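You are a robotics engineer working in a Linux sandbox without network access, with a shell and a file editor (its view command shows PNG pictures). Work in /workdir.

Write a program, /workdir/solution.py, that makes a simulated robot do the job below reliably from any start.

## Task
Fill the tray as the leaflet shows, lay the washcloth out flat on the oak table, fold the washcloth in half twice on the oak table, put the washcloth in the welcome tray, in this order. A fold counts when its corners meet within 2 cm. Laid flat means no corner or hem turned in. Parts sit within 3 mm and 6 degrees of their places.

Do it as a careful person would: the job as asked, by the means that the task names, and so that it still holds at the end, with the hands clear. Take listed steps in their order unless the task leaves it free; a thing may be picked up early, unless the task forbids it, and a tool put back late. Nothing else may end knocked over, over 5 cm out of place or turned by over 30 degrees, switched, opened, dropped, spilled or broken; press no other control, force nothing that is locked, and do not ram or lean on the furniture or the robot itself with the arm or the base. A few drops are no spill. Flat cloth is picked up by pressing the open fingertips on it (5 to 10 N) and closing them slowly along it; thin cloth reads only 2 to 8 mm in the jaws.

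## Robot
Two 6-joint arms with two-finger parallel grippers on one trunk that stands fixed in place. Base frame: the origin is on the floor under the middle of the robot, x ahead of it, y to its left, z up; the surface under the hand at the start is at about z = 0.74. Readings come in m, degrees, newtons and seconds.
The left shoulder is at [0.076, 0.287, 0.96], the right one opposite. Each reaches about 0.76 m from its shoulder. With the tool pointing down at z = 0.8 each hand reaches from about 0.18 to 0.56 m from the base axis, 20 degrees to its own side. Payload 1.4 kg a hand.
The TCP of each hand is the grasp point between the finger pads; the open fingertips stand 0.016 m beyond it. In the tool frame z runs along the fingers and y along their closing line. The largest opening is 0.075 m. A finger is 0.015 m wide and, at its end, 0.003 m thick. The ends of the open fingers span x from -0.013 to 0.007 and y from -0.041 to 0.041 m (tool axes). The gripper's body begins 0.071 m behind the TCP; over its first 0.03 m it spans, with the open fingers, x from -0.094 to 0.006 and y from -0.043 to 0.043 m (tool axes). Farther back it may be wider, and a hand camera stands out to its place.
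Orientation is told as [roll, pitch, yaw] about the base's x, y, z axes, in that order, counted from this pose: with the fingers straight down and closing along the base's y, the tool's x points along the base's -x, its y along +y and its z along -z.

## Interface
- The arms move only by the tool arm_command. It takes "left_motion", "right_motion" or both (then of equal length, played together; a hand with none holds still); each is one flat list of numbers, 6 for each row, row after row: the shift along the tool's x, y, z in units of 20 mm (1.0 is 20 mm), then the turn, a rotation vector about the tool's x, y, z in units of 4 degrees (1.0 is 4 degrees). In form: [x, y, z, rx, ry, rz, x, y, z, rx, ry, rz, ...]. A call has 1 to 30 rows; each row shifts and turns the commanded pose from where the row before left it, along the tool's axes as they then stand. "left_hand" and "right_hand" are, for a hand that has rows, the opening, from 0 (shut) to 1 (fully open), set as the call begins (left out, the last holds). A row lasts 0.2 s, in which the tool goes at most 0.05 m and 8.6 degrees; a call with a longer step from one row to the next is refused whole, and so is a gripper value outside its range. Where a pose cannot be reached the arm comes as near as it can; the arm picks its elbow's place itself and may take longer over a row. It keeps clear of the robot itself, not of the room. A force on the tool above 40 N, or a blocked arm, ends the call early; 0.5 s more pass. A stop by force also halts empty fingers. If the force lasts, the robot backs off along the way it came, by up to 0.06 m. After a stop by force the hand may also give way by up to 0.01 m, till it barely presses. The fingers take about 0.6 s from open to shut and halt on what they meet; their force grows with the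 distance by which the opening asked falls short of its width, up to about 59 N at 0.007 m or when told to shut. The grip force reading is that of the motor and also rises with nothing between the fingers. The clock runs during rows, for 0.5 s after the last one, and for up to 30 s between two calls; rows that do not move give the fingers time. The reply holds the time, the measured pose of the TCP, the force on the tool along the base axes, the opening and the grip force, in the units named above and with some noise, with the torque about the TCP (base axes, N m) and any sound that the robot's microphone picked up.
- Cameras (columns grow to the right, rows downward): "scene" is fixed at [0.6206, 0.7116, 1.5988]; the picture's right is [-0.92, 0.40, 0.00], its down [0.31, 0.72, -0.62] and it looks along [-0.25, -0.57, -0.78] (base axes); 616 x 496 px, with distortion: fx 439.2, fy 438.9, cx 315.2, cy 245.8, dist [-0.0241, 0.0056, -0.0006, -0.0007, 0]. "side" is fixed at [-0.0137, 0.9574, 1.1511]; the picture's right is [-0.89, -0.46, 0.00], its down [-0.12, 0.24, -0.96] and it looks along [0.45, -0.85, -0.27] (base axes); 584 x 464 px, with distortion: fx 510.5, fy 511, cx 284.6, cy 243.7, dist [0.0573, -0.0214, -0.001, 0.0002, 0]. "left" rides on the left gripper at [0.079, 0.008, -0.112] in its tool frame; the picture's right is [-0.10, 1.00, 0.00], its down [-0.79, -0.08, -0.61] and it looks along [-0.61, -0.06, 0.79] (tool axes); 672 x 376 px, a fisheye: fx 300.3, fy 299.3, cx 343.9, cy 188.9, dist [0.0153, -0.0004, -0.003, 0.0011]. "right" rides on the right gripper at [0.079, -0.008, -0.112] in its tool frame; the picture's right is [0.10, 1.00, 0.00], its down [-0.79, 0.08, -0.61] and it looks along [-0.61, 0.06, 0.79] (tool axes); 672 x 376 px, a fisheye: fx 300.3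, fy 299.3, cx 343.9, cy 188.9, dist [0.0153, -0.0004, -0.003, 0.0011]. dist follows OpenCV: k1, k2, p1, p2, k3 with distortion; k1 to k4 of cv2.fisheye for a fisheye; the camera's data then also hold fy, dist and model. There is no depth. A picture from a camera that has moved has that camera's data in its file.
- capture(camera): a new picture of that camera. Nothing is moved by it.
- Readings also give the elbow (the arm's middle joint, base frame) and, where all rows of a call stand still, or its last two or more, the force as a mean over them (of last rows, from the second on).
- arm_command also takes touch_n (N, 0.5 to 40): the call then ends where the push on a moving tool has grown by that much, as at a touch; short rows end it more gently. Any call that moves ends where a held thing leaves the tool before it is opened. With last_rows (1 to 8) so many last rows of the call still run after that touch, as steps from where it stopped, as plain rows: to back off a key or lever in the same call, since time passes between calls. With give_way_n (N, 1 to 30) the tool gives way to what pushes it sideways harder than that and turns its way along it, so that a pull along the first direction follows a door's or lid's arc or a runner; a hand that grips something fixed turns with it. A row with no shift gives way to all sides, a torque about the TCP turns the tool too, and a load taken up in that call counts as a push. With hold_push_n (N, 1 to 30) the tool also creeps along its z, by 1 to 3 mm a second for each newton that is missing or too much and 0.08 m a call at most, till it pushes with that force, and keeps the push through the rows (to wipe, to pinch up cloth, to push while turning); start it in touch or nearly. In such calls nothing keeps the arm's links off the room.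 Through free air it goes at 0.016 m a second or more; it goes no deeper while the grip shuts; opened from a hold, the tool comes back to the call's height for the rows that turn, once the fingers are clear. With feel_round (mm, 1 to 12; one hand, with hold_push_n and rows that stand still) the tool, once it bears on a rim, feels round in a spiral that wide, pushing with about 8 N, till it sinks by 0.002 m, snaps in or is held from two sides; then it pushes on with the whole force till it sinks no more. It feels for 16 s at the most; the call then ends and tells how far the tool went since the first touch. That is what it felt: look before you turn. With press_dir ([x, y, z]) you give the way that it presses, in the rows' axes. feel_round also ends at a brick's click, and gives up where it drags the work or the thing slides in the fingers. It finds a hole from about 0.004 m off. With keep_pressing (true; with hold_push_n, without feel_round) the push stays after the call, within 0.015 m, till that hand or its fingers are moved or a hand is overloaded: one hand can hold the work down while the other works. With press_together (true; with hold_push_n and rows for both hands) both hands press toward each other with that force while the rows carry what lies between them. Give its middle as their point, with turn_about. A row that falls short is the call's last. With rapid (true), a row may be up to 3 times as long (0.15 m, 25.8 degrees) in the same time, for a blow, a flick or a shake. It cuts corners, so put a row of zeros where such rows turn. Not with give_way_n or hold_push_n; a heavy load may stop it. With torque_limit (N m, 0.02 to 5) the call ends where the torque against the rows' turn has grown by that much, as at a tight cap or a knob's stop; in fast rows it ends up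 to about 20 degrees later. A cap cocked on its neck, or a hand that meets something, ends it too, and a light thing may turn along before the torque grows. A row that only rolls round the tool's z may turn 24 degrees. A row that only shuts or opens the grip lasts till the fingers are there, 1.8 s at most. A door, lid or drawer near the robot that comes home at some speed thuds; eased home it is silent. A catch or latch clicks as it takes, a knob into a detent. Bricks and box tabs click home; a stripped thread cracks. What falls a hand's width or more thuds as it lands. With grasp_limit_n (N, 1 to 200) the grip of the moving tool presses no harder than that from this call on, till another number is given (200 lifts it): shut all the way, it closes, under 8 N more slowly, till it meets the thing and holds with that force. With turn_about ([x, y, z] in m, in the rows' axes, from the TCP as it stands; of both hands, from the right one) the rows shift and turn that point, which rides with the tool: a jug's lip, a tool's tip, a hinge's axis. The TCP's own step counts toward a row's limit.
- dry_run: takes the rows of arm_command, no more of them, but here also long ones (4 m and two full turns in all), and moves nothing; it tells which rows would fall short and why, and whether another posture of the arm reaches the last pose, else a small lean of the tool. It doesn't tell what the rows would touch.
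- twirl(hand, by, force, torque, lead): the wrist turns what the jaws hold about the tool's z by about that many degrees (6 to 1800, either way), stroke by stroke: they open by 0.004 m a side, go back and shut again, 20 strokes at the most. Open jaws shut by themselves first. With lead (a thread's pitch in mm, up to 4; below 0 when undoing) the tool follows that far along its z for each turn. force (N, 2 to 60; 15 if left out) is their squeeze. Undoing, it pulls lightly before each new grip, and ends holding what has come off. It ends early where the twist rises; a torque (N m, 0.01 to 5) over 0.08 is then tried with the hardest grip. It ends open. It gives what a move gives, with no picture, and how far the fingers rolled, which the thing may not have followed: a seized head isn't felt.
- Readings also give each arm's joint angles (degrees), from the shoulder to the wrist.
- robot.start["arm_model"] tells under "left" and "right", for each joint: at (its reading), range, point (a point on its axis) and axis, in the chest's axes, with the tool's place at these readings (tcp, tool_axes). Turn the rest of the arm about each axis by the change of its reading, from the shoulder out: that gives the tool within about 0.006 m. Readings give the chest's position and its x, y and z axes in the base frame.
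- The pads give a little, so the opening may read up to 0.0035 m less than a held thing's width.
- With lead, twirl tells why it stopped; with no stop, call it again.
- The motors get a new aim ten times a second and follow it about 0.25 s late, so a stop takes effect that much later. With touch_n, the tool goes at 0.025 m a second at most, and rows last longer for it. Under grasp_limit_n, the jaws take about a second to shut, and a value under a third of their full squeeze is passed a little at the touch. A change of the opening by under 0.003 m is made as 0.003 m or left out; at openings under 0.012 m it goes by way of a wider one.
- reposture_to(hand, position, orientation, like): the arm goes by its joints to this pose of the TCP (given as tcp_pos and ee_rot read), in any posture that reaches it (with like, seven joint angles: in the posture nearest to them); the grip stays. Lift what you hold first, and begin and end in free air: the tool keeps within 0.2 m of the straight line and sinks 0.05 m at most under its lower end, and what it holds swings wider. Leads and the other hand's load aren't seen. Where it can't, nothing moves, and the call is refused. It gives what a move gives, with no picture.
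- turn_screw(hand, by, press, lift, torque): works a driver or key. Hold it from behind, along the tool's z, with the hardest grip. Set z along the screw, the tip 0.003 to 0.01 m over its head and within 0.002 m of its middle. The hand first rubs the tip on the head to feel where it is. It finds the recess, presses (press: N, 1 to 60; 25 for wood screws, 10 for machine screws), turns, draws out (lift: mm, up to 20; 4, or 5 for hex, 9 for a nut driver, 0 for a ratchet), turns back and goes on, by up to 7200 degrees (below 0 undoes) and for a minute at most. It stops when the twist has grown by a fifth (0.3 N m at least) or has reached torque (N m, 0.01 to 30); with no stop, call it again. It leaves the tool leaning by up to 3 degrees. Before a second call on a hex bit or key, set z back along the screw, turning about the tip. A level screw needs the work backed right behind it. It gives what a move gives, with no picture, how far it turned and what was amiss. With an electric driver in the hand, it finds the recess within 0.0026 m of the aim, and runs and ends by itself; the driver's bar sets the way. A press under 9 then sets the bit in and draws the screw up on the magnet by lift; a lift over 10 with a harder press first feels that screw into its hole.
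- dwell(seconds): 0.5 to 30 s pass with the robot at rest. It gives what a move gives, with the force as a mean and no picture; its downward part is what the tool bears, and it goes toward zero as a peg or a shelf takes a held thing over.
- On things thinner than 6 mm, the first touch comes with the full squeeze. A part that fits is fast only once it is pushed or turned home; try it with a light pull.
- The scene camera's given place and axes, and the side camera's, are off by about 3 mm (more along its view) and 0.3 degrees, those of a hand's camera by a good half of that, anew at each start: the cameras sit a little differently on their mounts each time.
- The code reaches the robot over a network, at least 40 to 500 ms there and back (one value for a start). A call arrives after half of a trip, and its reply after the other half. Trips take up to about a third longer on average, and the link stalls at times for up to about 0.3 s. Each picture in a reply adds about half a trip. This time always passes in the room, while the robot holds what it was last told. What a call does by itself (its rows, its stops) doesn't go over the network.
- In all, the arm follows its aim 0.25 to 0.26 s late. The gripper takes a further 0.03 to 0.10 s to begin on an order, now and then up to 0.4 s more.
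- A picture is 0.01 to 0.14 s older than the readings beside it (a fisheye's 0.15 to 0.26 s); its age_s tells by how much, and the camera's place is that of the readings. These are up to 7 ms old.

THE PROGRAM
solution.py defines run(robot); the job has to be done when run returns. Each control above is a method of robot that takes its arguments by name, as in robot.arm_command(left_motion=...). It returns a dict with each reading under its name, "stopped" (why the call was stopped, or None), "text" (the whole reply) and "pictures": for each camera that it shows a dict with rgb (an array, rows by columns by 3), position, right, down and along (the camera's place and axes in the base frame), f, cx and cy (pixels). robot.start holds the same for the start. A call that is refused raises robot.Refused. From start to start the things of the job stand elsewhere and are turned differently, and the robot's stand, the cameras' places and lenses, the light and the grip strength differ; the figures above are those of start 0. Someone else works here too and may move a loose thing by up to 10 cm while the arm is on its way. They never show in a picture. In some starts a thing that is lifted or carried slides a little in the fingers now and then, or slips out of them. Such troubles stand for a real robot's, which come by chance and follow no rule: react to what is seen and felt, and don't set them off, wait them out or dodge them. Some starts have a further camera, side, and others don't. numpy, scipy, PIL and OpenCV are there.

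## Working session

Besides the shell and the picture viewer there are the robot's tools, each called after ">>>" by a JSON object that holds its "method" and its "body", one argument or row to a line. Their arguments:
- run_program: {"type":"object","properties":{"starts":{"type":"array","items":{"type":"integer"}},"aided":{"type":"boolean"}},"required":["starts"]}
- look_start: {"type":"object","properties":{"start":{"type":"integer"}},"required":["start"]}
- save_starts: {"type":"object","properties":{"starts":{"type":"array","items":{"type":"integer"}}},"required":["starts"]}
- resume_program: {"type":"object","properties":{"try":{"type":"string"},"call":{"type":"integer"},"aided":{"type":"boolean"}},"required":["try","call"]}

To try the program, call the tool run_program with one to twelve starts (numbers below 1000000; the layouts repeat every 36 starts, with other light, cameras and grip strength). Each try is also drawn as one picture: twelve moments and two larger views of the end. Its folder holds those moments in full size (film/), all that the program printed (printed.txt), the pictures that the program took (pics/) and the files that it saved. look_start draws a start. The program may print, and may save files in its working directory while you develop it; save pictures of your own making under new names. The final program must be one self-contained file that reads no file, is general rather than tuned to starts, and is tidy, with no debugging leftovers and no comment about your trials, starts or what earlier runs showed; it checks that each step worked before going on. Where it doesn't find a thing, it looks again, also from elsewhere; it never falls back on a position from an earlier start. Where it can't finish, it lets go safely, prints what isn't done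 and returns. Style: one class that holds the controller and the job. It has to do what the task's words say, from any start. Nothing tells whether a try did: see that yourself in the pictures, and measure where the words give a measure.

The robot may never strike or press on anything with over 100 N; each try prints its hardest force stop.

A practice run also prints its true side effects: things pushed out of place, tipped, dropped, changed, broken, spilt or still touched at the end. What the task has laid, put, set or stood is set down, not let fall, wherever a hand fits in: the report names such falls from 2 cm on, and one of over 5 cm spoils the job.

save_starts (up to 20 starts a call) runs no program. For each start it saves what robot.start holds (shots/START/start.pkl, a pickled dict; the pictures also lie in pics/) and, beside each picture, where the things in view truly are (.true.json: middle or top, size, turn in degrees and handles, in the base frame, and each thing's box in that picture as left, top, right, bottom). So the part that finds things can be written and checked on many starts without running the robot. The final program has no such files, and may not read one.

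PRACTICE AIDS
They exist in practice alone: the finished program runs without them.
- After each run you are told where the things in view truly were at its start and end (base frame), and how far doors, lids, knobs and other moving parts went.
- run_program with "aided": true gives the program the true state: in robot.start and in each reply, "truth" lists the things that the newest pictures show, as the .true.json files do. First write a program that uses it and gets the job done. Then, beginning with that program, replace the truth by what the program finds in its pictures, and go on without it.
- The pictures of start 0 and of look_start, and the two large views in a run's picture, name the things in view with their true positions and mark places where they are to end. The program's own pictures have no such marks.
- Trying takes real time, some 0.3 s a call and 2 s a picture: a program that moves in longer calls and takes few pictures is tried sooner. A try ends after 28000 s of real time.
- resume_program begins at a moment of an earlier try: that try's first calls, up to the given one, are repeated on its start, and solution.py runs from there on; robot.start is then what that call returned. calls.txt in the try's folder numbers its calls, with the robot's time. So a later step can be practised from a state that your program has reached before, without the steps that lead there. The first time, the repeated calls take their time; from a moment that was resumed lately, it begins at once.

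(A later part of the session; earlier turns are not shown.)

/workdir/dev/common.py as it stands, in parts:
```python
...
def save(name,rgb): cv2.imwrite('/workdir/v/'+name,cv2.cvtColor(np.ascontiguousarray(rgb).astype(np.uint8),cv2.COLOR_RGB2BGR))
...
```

View /workdir/v/a.png

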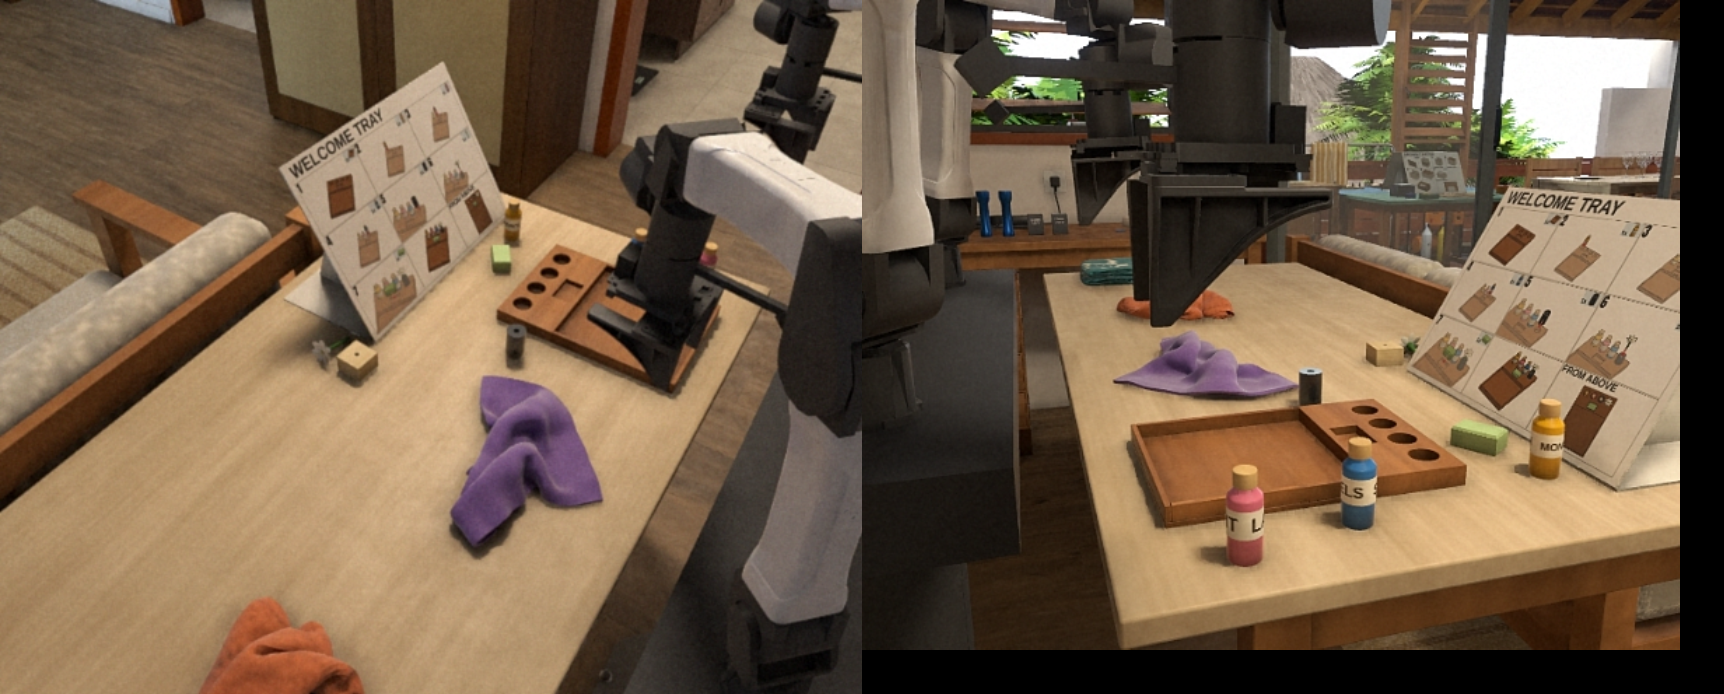

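>>> {"method": "run_program", "body": {
  "starts": [504,509,511,517,520,523,526,528,531,532,536,508]
}}

```text
start 504: the program ran to its end; ended at 945 s after 583 calls; force stops 0; side effects: none; picture: runs/077_start504/film.png
truly, at the start (base frame, m): monoi flask middle [0.43, -0.341, 0.779], turned -104.0 degrees; lotion flask middle [0.261, -0.349, 0.779], turned 59.0 degrees; bath salts flask middle [0.318, -0.346, 0.779], turned 75.0 degrees; guest soap middle [0.608, -0.24, 0.752], turned -160.0 degrees; bud vase middle [0.591, -0.013, 0.764], turned -142.0 degrees; tiare flower middle [0.58, -0.112, 0.751], turned 138.0 degrees; washcloth middle [0.373, 0.149, 0.758], its own corners [[0.385, 0.245, 0.743], [0.411, 0.144, 0.743], [0.427, -0.003, 0.754], [0.255, 0.192, 0.743]], 38% lying open; oak table top [0.525, 0.375, 0.74], turned -90.0 degrees; welcome tray top [0.333, -0.175, 0.746], turned -90.0 degrees; welcome tray middle [0.38, -0.175, 0.751], turned -90.0 degrees; flower block middle [0.575, 0.055, 0.754], turned -90.0 degrees
truly, at the end (base frame, m): monoi flask middle [0.502, -0.104, 0.785], turned -76.0 degrees; lotion flask middle [0.501, -0.152, 0.785], turned 146.0 degrees; bath salts flask middle [0.501, -0.198, 0.785], turned 117.0 degrees; guest soap middle [0.456, -0.174, 0.764], turned 90.0 degrees; bud vase middle [0.502, -0.244, 0.77], turned -162.0 degrees; tiare flower middle [0.503, -0.242, 0.791], turned 146.0 degrees; washcloth middle [0.339, -0.173, 0.759], its own corners [[0.406, -0.103, 0.749], [0.406, -0.109, 0.772], [0.41, -0.098, 0.762], [0.409, -0.101, 0.755]], 26% lying open; oak table top [0.525, 0.375, 0.74], turned -90.0 degrees; welcome tray top [0.333, -0.175, 0.746], turned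 -90.0 degrees; orange t-shirt middle [0.412, 0.599, 0.766], its own corners (two of the hem, then the upper outer ends) [[0.43, 0.591, 0.741], [0.396, 0.65, 0.741], [0.374, 0.686, 0.745], [0.478, 0.526, 0.741]], the middle of its top edge [0.412, 0.714, 0.741], 24% lying open; welcome tray middle [0.38, -0.175, 0.751], turned -90.0 degrees
The tray is filled and holds the folded washcloth.

start 509: the program ran to its end; ended at 831 s after 501 calls; force stops 0; side effects: none; picture: runs/077_start509/film.png
truly, at the start (base frame, m): monoi flask middle [0.403, -0.437, 0.779], turned 129.0 degrees; lotion flask middle [0.49, -0.491, 0.779], turned 2.0 degrees; bath salts flask middle [0.331, -0.432, 0.779], turned -39.0 degrees; guest soap middle [0.68, -0.304, 0.752], turned 71.0 degrees; bud vase middle [0.564, -0.43, 0.764], turned -63.0 degrees; tiare flower middle [0.55, 0.136, 0.751], turned 125.0 degrees; washcloth middle [0.429, 0.045, 0.757], its own corners [[0.389, 0.137, 0.743], [0.462, 0.064, 0.743], [0.546, -0.052, 0.784], [0.302, 0.02, 0.743]], 38% lying open; oak table top [0.625, 0.275, 0.74], turned -90.0 degrees; welcome tray top [0.433, -0.275, 0.746], turned -90.0 degrees
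truly, at the end (base frame, m): monoi flask middle [0.601, -0.205, 0.785], turned 161.0 degrees; lotion flask middle [0.602, -0.252, 0.785], turned 20.0 degrees; bath salts flask middle [0.602, -0.299, 0.785], turned -20.0 degrees; guest soap middle [0.556, -0.275, 0.764], turned 91.0 degrees; bud vase middle [0.604, -0.345, 0.77], turned -45.0 degrees; tiare flower middle [0.606, -0.345, 0.791], turned 113.0 degrees; washcloth middle [0.438, -0.279, 0.76], its own corners [[0.479, -0.194, 0.749], [0.485, -0.202, 0.772], [0.483, -0.19, 0.764], [0.482, -0.191, 0.757]], 25% lying open; oak table top [0.625, 0.275, 0.74], turned -90.0 degrees; welcome tray top [0.434, -0.277, 0.746], turned -89.0 degrees; orange t-shirt middle [0.512, 0.499, 0.766], its own corners (two of the hem, then the upper outer ends) [[0.53, 0.491, 0.741], [0.496, 0.549, 0.741], [0.474, 0.586, 0.745], [0.579, 0.426, 0.741]], the middle of its top edge [0.512, 0.614, 0.741], 24% lying open; welcome tray middle [0.481, -0.277, 0.751], turned -89.0 degrees
The tray is filled and holds the folded washcloth.

start 511: the program ran to its end; ended at 829 s after 460 calls; force stops 0; side effects: none; picture: runs/077_start511/film.png
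truly, at the start (base frame, m): monoi flask middle [0.418, -0.475, 0.779], turned 124.0 degrees; lotion flask middle [0.335, -0.492, 0.779], turned 41.0 degrees; bath salts flask middle [0.207, -0.476, 0.779], turned 10.0 degrees; guest soap middle [0.583, -0.286, 0.752], turned 68.0 degrees; bud vase middle [0.463, -0.084, 0.764], turned -96.0 degrees; tiare flower middle [0.527, 0.096, 0.751], turned 52.0 degrees; washcloth middle [0.313, 0.0, 0.763], its own corners [[0.324, 0.094, 0.743], [0.338, -0.008, 0.743], [0.389, -0.053, 0.759], [0.219, 0.063, 0.745]], 24% lying open; oak table top [0.525, 0.225, 0.74], turned -90.0 degrees; welcome tray top [0.333, -0.325, 0.746], turned -90.0 degrees; welcome tray middle [0.38, -0.325, 0.751], turned -90.0 degrees; flower block middle [0.575, -0.095, 0.754], turned -90.0 degrees
truly, at the end (base frame, m): monoi flask middle [0.503, -0.254, 0.785], turned 163.0 degrees; lotion flask middle [0.503, -0.302, 0.785], turned 66.0 degrees; bath salts flask middle [0.501, -0.35, 0.785], turned 74.0 degrees; guest soap middle [0.456, -0.324, 0.764], turned 90.0 degrees; bud vase middle [0.503, -0.394, 0.77], turned -127.0 degrees; tiare flower middle [0.504, -0.395, 0.791], turned 155.0 degrees; washcloth middle [0.341, -0.34, 0.76], its own corners [[0.402, -0.263, 0.751], [0.408, -0.272, 0.774], [0.399, -0.259, 0.764], [0.402, -0.264, 0.757]], 26% lying open; oak table top [0.525, 0.225, 0.74], turned -90.0 degrees; welcome tray top [0.333, -0.325, 0.746], turned -90.0 degrees; orange t-shirt middle [0.412, 0.449, 0.766], its own corners (two of the hem, then the upper outer ends) [[0.43, 0.441, 0.741], [0.396, 0.5, 0.741], [0.374, 0.536, 0.745], [0.479, 0.376, 0.741]], the middle of its top edge [0.412, 0.564, 0.741],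 24% lying open; welcome tray middle [0.38, -0.325, 0.751], turned -90.0 degrees
The tray is filled and holds the folded washcloth.

start 517: the program ran to its end; ended at 811 s after 420 calls; force stops 0; side effects: none; picture: runs/077_start517/film.png
truly, at the start (base frame, m): monoi flask middle [0.586, -0.167, 0.779], turned 20.0 degrees; lotion flask middle [0.422, -0.388, 0.779], turned -95.0 degrees; bath salts flask middle [0.333, -0.367, 0.779], turned -149.0 degrees; guest soap middle [0.627, -0.395, 0.752], turned 22.0 degrees; bud vase middle [0.37, -0.064, 0.764], turned -2.0 degrees; tiare flower middle [0.56, 0.137, 0.751], turned -20.0 degrees; washcloth middle [0.302, 0.043, 0.76], its own corners [[0.304, 0.14, 0.743], [0.339, 0.035, 0.743], [0.373, -0.043, 0.78], [0.178, 0.047, 0.743]], 34% lying open; oak table top [0.525, 0.325, 0.74], turned -90.0 degrees; welcome tray top [0.333, -0.225, 0.746], turned -90.0 degrees; welcome tray middle [0.38, -0.225, 0.751], turned -90.0 degrees; flower block middle [0.575, 0.005, 0.754], turned -90.0 degrees
truly, at the end (base frame, m): monoi flask middle [0.502, -0.155, 0.785], turned 29.0 degrees; lotion flask middle [0.502, -0.202, 0.785], turned -88.0 degrees; bath salts flask middle [0.502, -0.249, 0.785], turned -135.0 degrees; guest soap middle [0.456, -0.225, 0.764], turned 90.0 degrees; bud vase middle [0.502, -0.296, 0.77], turned -38.0 degrees; tiare flower middle [0.504, -0.296, 0.792], turned -174.0 degrees; washcloth middle [0.34, -0.218, 0.76], its own corners [[0.393, -0.136, 0.749], [0.399, -0.142, 0.773], [0.398, -0.133, 0.762], [0.392, -0.135, 0.756]], 25% lying open; oak table top [0.525, 0.325, 0.74], turned -90.0 degrees; welcome tray top [0.333, -0.226,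 0.746], turned -90.0 degrees; orange t-shirt middle [0.412, 0.549, 0.766], its own corners (two of the hem, then the upper outer ends) [[0.43, 0.541, 0.741], [0.396, 0.6, 0.741], [0.374, 0.636, 0.745], [0.479, 0.476, 0.741]], the middle of its top edge [0.412, 0.664, 0.741], 24% lying open; welcome tray middle [0.38, -0.226, 0.751], turned -90.0 degrees
The tray is filled and holds the folded washcloth.

start 520: the program ran to its end; ended at 895 s after 439 calls; force stops 0; side effects: none; picture: runs/077_start520/film.png
truly, at the start (base frame, m): monoi flask middle [0.318, -0.378, 0.779], turned -18.0 degrees; lotion flask middle [0.44, -0.362, 0.779], turned -6.0 degrees; bath salts flask middle [0.382, -0.385, 0.779], turned -161.0 degrees; guest soap middle [0.645, -0.076, 0.752], turned 95.0 degrees; bud vase middle [0.642, -0.308, 0.764], turned 112.0 degrees; tiare flower middle [0.649, -0.163, 0.751], turned -24.0 degrees; washcloth middle [0.47, 0.032, 0.761], its own corners [[0.443, 0.117, 0.743], [0.497, 0.035, 0.743], [0.583, -0.055, 0.743], [0.41, 0.073, 0.749]], 24% lying open; oak table top [0.575, 0.325, 0.74], turned -90.0 degrees; welcome tray top [0.383, -0.225, 0.746], turned -90.0 degrees; welcome tray middle [0.43, -0.225, 0.751], turned -90.0 degrees; flower block middle [0.625, 0.005, 0.754], turned -90.0 degrees
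truly, at the end (base frame, m): monoi flask middle [0.554, -0.154, 0.785], turned 45.0 degrees; lotion flask middle [0.554, -0.2, 0.785], turned -2.0 degrees; bath salts flask middle [0.553, -0.247, 0.785], turned -152.0 degrees; guest soap middle [0.507, -0.224, 0.764], turned 90.0 degrees; bud vase middle [0.553, -0.293, 0.77], turned 109.0 degrees; tiare flower middle [0.554, -0.292, 0.791], turned -176.0 degrees; washcloth middle [0.397, -0.219, 0.759], its own corners [[0.454, -0.142, 0.749], [0.452, -0.138, 0.756], [0.462, -0.139, 0.763], [0.458, -0.145, 0.771]], 26% lying open; oak table top [0.575, 0.325, 0.74], turned -90.0 degrees; welcome tray top [0.385, -0.222, 0.746], turned -91.0 degrees; orange t-shirt middle [0.462, 0.549, 0.766], its own corners (two of the hem, then the upper outer ends) [[0.48, 0.541, 0.741], [0.446, 0.599, 0.741], [0.424, 0.636, 0.745], [0.529, 0.476, 0.741]], the middle of its top edge [0.462, 0.664, 0.741], 24% lying open; welcome tray middle [0.432, -0.223, 0.751], turned -91.0 degrees
The tray is filled and holds the folded washcloth.

start 523: the program ran to its end; ended at 900 s after 474 calls; force stops 0; side effects: none; picture: runs/077_start523/film.png
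truly, at the start (base frame, m): monoi flask middle [0.664, -0.312, 0.779], turned 22.0 degrees; lotion flask middle [0.275, -0.351, 0.779], turned 57.0 degrees; bath salts flask middle [0.357, -0.331, 0.779], turned 105.0 degrees; guest soap middle [0.496, -0.353, 0.752], turned 153.0 degrees; bud vase middle [0.574, -0.184, 0.764], turned 83.0 degrees; tiare flower middle [0.496, -0.015, 0.751], turned -79.0 degrees; washcloth middle [0.379, 0.179, 0.762], its own corners [[0.394, 0.265, 0.743], [0.398, 0.164, 0.743], [0.447, 0.071, 0.745], [0.307, 0.245, 0.756]], 25% lying open; oak table top [0.525, 0.375, 0.74], turned -90.0 degrees; welcome tray top [0.333, -0.175, 0.746], turned -90.0 degrees; flower block middle [0.575, 0.055, 0.754], turned -90.0 degrees; welcome tray middle [0.38, -0.175, 0.751], turned -90.0 degrees
truly, at the end (base frame, m): monoi flask middle [0.504, -0.106, 0.785], turned 41.0 degrees; lotion flask middle [0.503, -0.153, 0.785], turned 115.0 degrees; bath salts flask middle [0.501, -0.2, 0.785], turned 113.0 degrees; guest soap middle [0.456, -0.175, 0.764], turned 88.0 degrees; bud vase middle [0.501, -0.247, 0.77], turned 68.0 degrees; tiare flower middle [0.501, -0.246, 0.791], turned 124.0 degrees; washcloth middle [0.337, -0.181, 0.759], its own corners [[0.4, -0.105, 0.749], [0.402, -0.115, 0.772], [0.398, -0.103, 0.763], [0.407, -0.106, 0.755]], 26% lying open; oak table top [0.525, 0.375, 0.74], turned -90.0 degrees; welcome tray top [0.334, -0.172, 0.746], turned -91.0 degrees; orange t-shirt middle [0.412, 0.599, 0.766], its own corners (two of the hem, then the upper outer ends) [[0.43, 0.591, 0.741], [0.396, 0.65, 0.741], [0.374, 0.686, 0.745], [0.479, 0.526, 0.741]], the middle of its top edge [0.412, 0.714, 0.741],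 24% lying open; welcome tray middle [0.381, -0.173, 0.751], turned -91.0 degrees
The tray is filled and holds the folded washcloth.

start 526: the program ran to its end; ended at 796 s after 458 calls; force stops 0; side effects: none; picture: runs/077_start526/film.png
truly, at the start (base frame, m): monoi flask middle [0.584, -0.38, 0.779], turned -172.0 degrees; lotion flask middle [0.524, -0.407, 0.779], turned 127.0 degrees; bath salts flask middle [0.43, -0.372, 0.779], turned 17.0 degrees; guest soap middle [0.645, -0.062, 0.752], turned 176.0 degrees; bud vase middle [0.386, -0.016, 0.764], turned 97.0 degrees; tiare flower middle [0.687, -0.261, 0.751], turned 50.0 degrees; washcloth middle [0.441, 0.136, 0.763], its own corners [[0.421, 0.219, 0.743], [0.467, 0.132, 0.743], [0.552, 0.047, 0.753], [0.324, 0.163, 0.75]], 24% lying open; oak table top [0.625, 0.325, 0.74], turned -90.0 degrees; welcome tray top [0.433, -0.225, 0.746], turned -90.0 degrees; welcome tray middle [0.48, -0.225, 0.751], turned -90.0 degrees
truly, at the end (base frame, m): monoi flask middle [0.602, -0.155, 0.785], turned -142.0 degrees; lotion flask middle [0.602, -0.202, 0.785], turned 137.0 degrees; bath salts flask middle [0.601, -0.248, 0.785], turned 28.0 degrees; guest soap middle [0.556, -0.226, 0.764], turned 90.0 degrees; bud vase middle [0.601, -0.294, 0.77], turned 51.0 degrees; tiare flower middle [0.601, -0.294, 0.791], turned 153.0 degrees; washcloth middle [0.443, -0.226, 0.76], its own corners [[0.508, -0.155, 0.75], [0.512, -0.158, 0.771], [0.507, -0.148, 0.762], [0.504, -0.153, 0.756]], 26% lying open; oak table top [0.625, 0.325, 0.74], turned -90.0 degrees; welcome tray top [0.433, -0.225, 0.746], turned -90.0 degrees; orange t-shirt middle [0.512, 0.549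, 0.766], its own corners (two of the hem, then the upper outer ends) [[0.53, 0.541, 0.741], [0.496, 0.599, 0.741], [0.474, 0.636, 0.745], [0.579, 0.476, 0.741]], the middle of its top edge [0.512, 0.664, 0.741], 24% lying open
The tray is filled and holds the folded washcloth.

start 528: the program ran to its end; ended at 1098 s after 587 calls; force stops 0; side effects: none; picture: runs/077_start528/film.png
truly, at the start (base frame, m): monoi flask middle [0.332, -0.327, 0.779], turned -62.0 degrees; lotion flask middle [0.443, -0.343, 0.779], turned -155.0 degrees; bath salts flask middle [0.633, -0.344, 0.779], turned -103.0 degrees; guest soap middle [0.682, -0.235, 0.752], turned 167.0 degrees; bud vase middle [0.575, -0.333, 0.764], turned -141.0 degrees; tiare flower middle [0.681, -0.162, 0.751], turned 152.0 degrees; washcloth middle [0.47, 0.145, 0.761], its own corners [[0.487, 0.235, 0.743], [0.489, 0.131, 0.743], [0.536, 0.029, 0.743], [0.399, 0.218, 0.758]], 25% lying open; oak table top [0.625, 0.375, 0.74], turned -90.0 degrees; welcome tray top [0.433, -0.175, 0.746], turned -90.0 degrees; welcome tray middle [0.48, -0.175, 0.751], turned -90.0 degrees
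truly, at the end (base frame, m): monoi flask middle [0.601, -0.112, 0.785], turned -13.0 degrees; lotion flask middle [0.598, -0.158, 0.785], turned -151.0 degrees; bath salts flask middle [0.596, -0.206, 0.785], turned -103.0 degrees; guest soap middle [0.551, -0.179, 0.764], turned 88.0 degrees; bud vase middle [0.593, -0.252, 0.77], turned -74.0 degrees; tiare flower middle [0.593, -0.251, 0.791], turned 129.0 degrees; washcloth middle [0.444, -0.176, 0.759], its own corners [[0.525, -0.119, 0.756], [0.521, -0.117, 0.749], [0.523, -0.131, 0.77], [0.527, -0.118, 0.768]], 25% lying open; oak table top [0.625, 0.375, 0.74], turned -90.0 degrees; welcome tray top [0.428, -0.174, 0.746], turned -93.0 degrees; orange t-shirt middle [0.512, 0.599, 0.766], its own corners (two of the hem, then the upper outer ends) [[0.53, 0.591, 0.741], [0.496, 0.649, 0.741], [0.474, 0.686, 0.745], [0.579, 0.526, 0.741]], the middle of its top edge [0.512, 0.714, 0.741], 24% lying open
The tray is filled and holds the folded washcloth.

start 531: the program ran to its end; ended at 1114 s after 507 calls; force stops 0; side effects: none; picture: runs/077_start531/film.png
truly, at the start (base frame, m): monoi flask middle [0.564, -0.318, 0.779], turned 62.0 degrees; lotion flask middle [0.286, -0.324, 0.779], turned 4.0 degrees; bath salts flask middle [0.392, -0.368, 0.779], turned -96.0 degrees; guest soap middle [0.467, -0.356, 0.752], turned -170.0 degrees; bud vase middle [0.562, 0.083, 0.764], turned -44.0 degrees; tiare flower middle [0.365, -0.03, 0.751], turned -130.0 degrees; washcloth middle [0.421, 0.16, 0.76], its own corners [[0.437, 0.254, 0.743], [0.453, 0.15, 0.743], [0.467, 0.105, 0.774], [0.312, 0.205, 0.743]], 30% lying open; oak table top [0.575, 0.375, 0.74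], turned -90.0 degrees; welcome tray top [0.383, -0.175, 0.746], turned -90.0 degrees; welcome tray middle [0.43, -0.175, 0.751], turned -90.0 degrees; flower block middle [0.625, 0.055, 0.754], turned -90.0 degrees
truly, at the end (base frame, m): monoi flask middle [0.551, -0.104, 0.785], turned 86.0 degrees; lotion flask middle [0.552, -0.151, 0.785], turned 51.0 degrees; bath salts flask middle [0.552, -0.199, 0.785], turned -81.0 degrees; guest soap middle [0.506, -0.176, 0.764], turned -90.0 degrees; bud vase middle [0.553, -0.244, 0.77], turned -61.0 degrees; tiare flower middle [0.555, -0.244, 0.791], turned 125.0 degrees; washcloth middle [0.395, -0.179, 0.758], its own corners [[0.446, -0.098, 0.755], [0.449, -0.096, 0.749], [0.449, -0.108, 0.773], [0.45, -0.094, 0.766]], 26% lying open; oak table top [0.575, 0.375, 0.74], turned -90.0 degrees; welcome tray top [0.384, -0.176, 0.746], turned -89.0 degrees; orange t-shirt middle [0.462, 0.599, 0.766], its own corners (two of the hem, then the upper outer ends) [[0.48, 0.591, 0.741], [0.446, 0.65, 0.741], [0.424, 0.686, 0.745], [0.528, 0.526, 0.741]], the middle of its top edge [0.462, 0.714, 0.741], 24% lying open
The tray is filled and holds the folded washcloth.

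start 532: the program ran to its end; ended at 1223 s after 608 calls; force stops 0; side effects: none; picture: runs/077_start532/film.png
truly, at the start (base frame, m): monoi flask middle [0.355, -0.467, 0.779], turned -126.0 degrees; lotion flask middle [0.473, -0.441, 0.779], turned 93.0 degrees; bath salts flask middle [0.548, -0.459, 0.779], turned 92.0 degrees; guest soap middle [0.705, -0.415, 0.752], turned -77.0 degrees; bud vase middle [0.598, -0.061, 0.764], turned 26.0 degrees; tiare flower middle [0.692, -0.011, 0.751], turned -49.0 degrees; washcloth middle [0.417, -0.03, 0.76], its own corners [[0.384, 0.06, 0.743], [0.455, -0.017, 0.744], [0.53, -0.137, 0.76], [0.304, -0.04, 0.743]], 35% lying open; oak table top [0.625, 0.275, 0.74], turned -90.0 degrees; welcome tray top [0.433, -0.275, 0.746], turned -90.0 degrees; welcome tray middle [0.48, -0.275, 0.751], turned -90.0 degrees
truly, at the end (base frame, m): monoi flask middle [0.603, -0.205, 0.785], turned -81.0 degrees; lotion flask middle [0.604, -0.252, 0.785], turned 113.0 degrees; bath salts flask middle [0.602, -0.298, 0.785], turned 100.0 degrees; guest soap middle [0.557, -0.274, 0.764], turned -90.0 degrees; bud vase middle [0.603, -0.344, 0.77], turned -8.0 degrees; tiare flower middle [0.602, -0.343, 0.792], turned 136.0 degrees; washcloth middle [0.446, -0.278, 0.76], its own corners [[0.509, -0.209, 0.751], [0.515, -0.214, 0.77], [0.512, -0.203, 0.763], [0.512, -0.208, 0.757]], 26% lying open; oak table top [0.625, 0.275, 0.74], turned -90.0 degrees; welcome tray top [0.434, -0.273, 0.746], turned -90.0 degrees; orange t-shirt middle [0.512, 0.499, 0.766], its own corners (two of the hem, then the upper outer ends) [[0.53, 0.491, 0.741], [0.496, 0.549, 0.741], [0.474, 0.586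, 0.745], [0.579, 0.426, 0.741]], the middle of its top edge [0.512, 0.614, 0.741], 24% lying open; welcome tray middle [0.481, -0.274, 0.751], turned -90.0 degrees
The tray is filled and holds the folded washcloth.

start 536: the program ran to its end; ended at 1613 s after 737 calls; force stops 0; side effects: none; picture: runs/077_start536/film.png
truly, at the start (base frame, m): monoi flask middle [0.414, -0.347, 0.779], turned 40.0 degrees; lotion flask middle [0.2, -0.336, 0.779], turned -127.0 degrees; bath salts flask middle [0.348, -0.35, 0.779], turned 54.0 degrees; guest soap middle [0.577, -0.037, 0.752], turned 165.0 degrees; bud vase middle [0.486, 0.176, 0.764], turned -127.0 degrees; tiare flower middle [0.491, 0.056, 0.774], turned 167.0 degrees; washcloth middle [0.307, 0.091, 0.76], its own corners [[0.305, 0.192, 0.743], [0.339, 0.096, 0.742], [0.381, -0.038, 0.771], [0.195, 0.128, 0.743]], 34% lying open; oak table top [0.525, 0.375, 0.74], turned -90.0 degrees; welcome tray top [0.333, -0.175, 0.746], turned -90.0 degrees; welcome tray middle [0.38, -0.175, 0.751], turned -90.0 degrees; flower block middle [0.518, 0.054, 0.754], turned -74.0 degrees; leaflet middle [0.73, -0.158, 0.873], turned -90.0 degrees
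truly, at the end (base frame, m): monoi flask middle [0.502, -0.104, 0.785], turned 74.0 degrees; lotion flask middle [0.501, -0.152, 0.785], turned -174.0 degrees; bath salts flask middle [0.503, -0.198, 0.785], turned 63.0 degrees; guest soap middle [0.456, -0.175, 0.764], turned 90.0 degrees; bud vase middle [0.504, -0.245, 0.77], turned -172.0 degrees; tiare flower middle [0.503, -0.245, 0.791], turned 176.0 degrees; washcloth middle [0.337, -0.183, 0.76], its own corners [[0.408, -0.119, 0.755], [0.409, -0.111, 0.749], [0.414, -0.129, 0.768], [0.411, -0.118, 0.765]], 25% lying open; oak table top [0.525, 0.375, 0.74], turned -90.0 degrees; welcome tray top [0.333, -0.176, 0.746], turned -90.0 degrees; orange t-shirt middle [0.412, 0.599, 0.766], its own corners (two of the hem, then the upper outer ends) [[0.43, 0.591, 0.741], [0.396, 0.65, 0.741], [0.374, 0.686, 0.745], [0.479, 0.526, 0.741]], the middle of its top edge [0.412, 0.714, 0.741], 24% lying open; welcome tray middle [0.38, -0.176, 0.751], turned -90.0 degrees
The tray is filled and holds the folded washcloth.

start 508: the program ran to its end; ended at 838 s after 421 calls; force stops 0; side effects: none; picture: runs/077_start508/film.png
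truly, at the start (base frame, m): monoi flask middle [0.482, -0.322, 0.779], turned -116.0 degrees; lotion flask middle [0.284, -0.327, 0.779], turned 47.0 degrees; bath salts flask middle [0.585, -0.181, 0.779], turned -97.0 degrees; guest soap middle [0.6, -0.246, 0.752], turned 117.0 degrees; bud vase middle [0.61, -0.025, 0.764], turned 6.0 degrees; tiare flower middle [0.448, 0.105, 0.751], turned 158.0 degrees; washcloth middle [0.33, 0.167, 0.76], its own corners [[0.326, 0.258, 0.743], [0.362, 0.157, 0.743], [0.404, 0.041, 0.743], [0.211, 0.188, 0.743]], 34% lying open; oak table top [0.525, 0.375, 0.74], turned -90.0 degrees; welcome tray top [0.333, -0.175, 0.746], turned -90.0 degrees; flower block middle [0.575, 0.055, 0.754], turned -90.0 degrees; welcome tray middle [0.38, -0.175, 0.751], turned -90.0 degrees
truly, at the end (base frame, m): monoi flask middle [0.505, -0.106, 0.785], turned -88.0 degrees; lotion flask middle [0.503, -0.152, 0.785], turned 95.0 degrees; bath salts flask middle [0.502, -0.199, 0.785], turned -154.0 degrees; guest soap middle [0.457, -0.174, 0.764], turned 88.0 degrees; bud vase middle [0.501, -0.245, 0.77], turned 11.0 degrees; tiare flower middle [0.501, -0.245, 0.791], turned 156.0 degrees; washcloth middle [0.333, -0.18, 0.759], its own corners [[0.395, -0.102, 0.749], [0.392, -0.108, 0.772], [0.394, -0.102, 0.766], [0.394, -0.102, 0.757]], 25% lying open; oak table top [0.525, 0.375, 0.74], turned -90.0 degrees; welcome tray top [0.334, -0.17, 0.746], turned -92.0 degrees; orange t-shirt middle [0.412, 0.599, 0.766], its own corners (two of the hem, then the upper outer ends) [[0.43, 0.591, 0.741], [0.396, 0.65, 0.741], [0.374, 0.686, 0.745], [0.479, 0.526, 0.741]], the middle of its top edge [0.412, 0.714, 0.741], 24%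 lying open
The tray is filled and holds the folded washcloth.
```

```bash
cd /workdir/runs/077_start504; ls; ls film | head -30; ls pics | tail -4; cat printed.txt
```

```text
calls.txt
film
film.png
pics
printed.txt
solution.py
00_0s.png
01_37s.png
02_67s.png
03_131s.png
04_188s.png
05_233s.png
06_323s.png
07_402s.png
08_554s.png
09_761s.png
10_845s.png
11_945s.png
631_right.json
631_right.png
634_right.json
634_right.png
The tray is filled and holds the folded washcloth.
```

View /workdir/runs/077_start536/film.png

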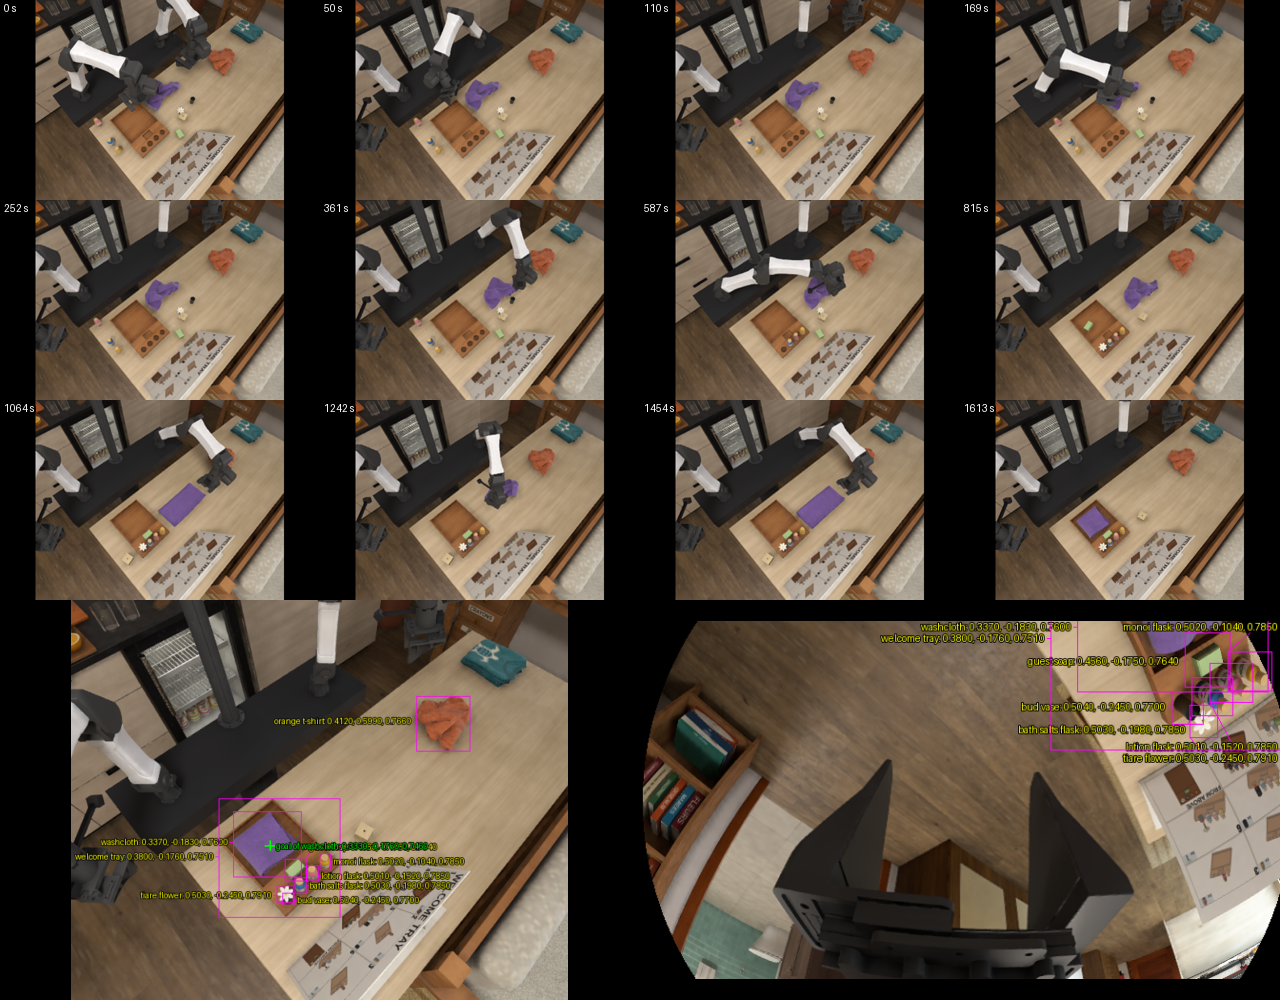

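```bash
cd /workdir; ls; cmp solution.py dev/final_v2.py && echo same; wc -l solution.py; ls runs | tail -15; ls runs/077_start504 runs/077_start504/film
```

```text
dev
pics
runs
shots
solution.py
start0
v
same
2530 solution.py
076_start463
076_start465
076_start466
077_start504
077_start508
077_start509
077_start511
077_start517
077_start520
077_start523
077_start526
077_start528
077_start531
077_start532
077_start536
runs/077_start504:
calls.txt
film
film.png
pics
printed.txt
solution.py

runs/077_start504/film:
00_0s.png
01_37s.png
02_67s.png
03_131s.png
04_188s.png
05_233s.png
06_323s.png
07_402s.png
08_554s.png
09_761s.png
10_845s.png
11_945s.png
```

```bash
cd /workdir; python3 - <<'E'
from PIL import Image, ImageDraw
import glob
fs=sorted(glob.glob('runs/077_start*/film/11_*.png'))
print(fs)
ims=[Image.open(f).convert('RGB') for f in fs]
print(ims[0].size)
w,h=ims[0].size
for k in range(2):
    sub=list(zip(fs,ims))[k*6:k*6+6]
    M=Image.new('RGB',(w*3,h*2))
    for i,(f,im) in enumerate(sub):
        im=im.resize((w,h))
        ImageDraw.Draw(im).text((5,5),f.split('/')[1],fill=(255,255,0))
        M.paste(im,((i%3)*w,(i//3)*h))
    M.save(f'v/end077_{k}.png'); print(M.size)
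E
cat runs/077_start504/printed.txt | tail -20
```

```text
['runs/077_start504/film/11_945s.png', 'runs/077_start508/film/11_838s.png', 'runs/077_start509/film/11_831s.png', 'runs/077_start511/film/11_829s.png', 'runs/077_start517/film/11_811s.png', 'runs/077_start520/film/11_895s.png', 'runs/077_start523/film/11_900s.png', 'runs/077_start526/film/11_796s.png', 'runs/077_start528/film/11_1098s.png', 'runs/077_start531/film/11_1114s.png', 'runs/077_start532/film/11_1223s.png', 'runs/077_start536/film/11_1613s.png']
(640, 400)
(1920, 800)
(1920, 800)
The tray is filled and holds the folded washcloth.
```

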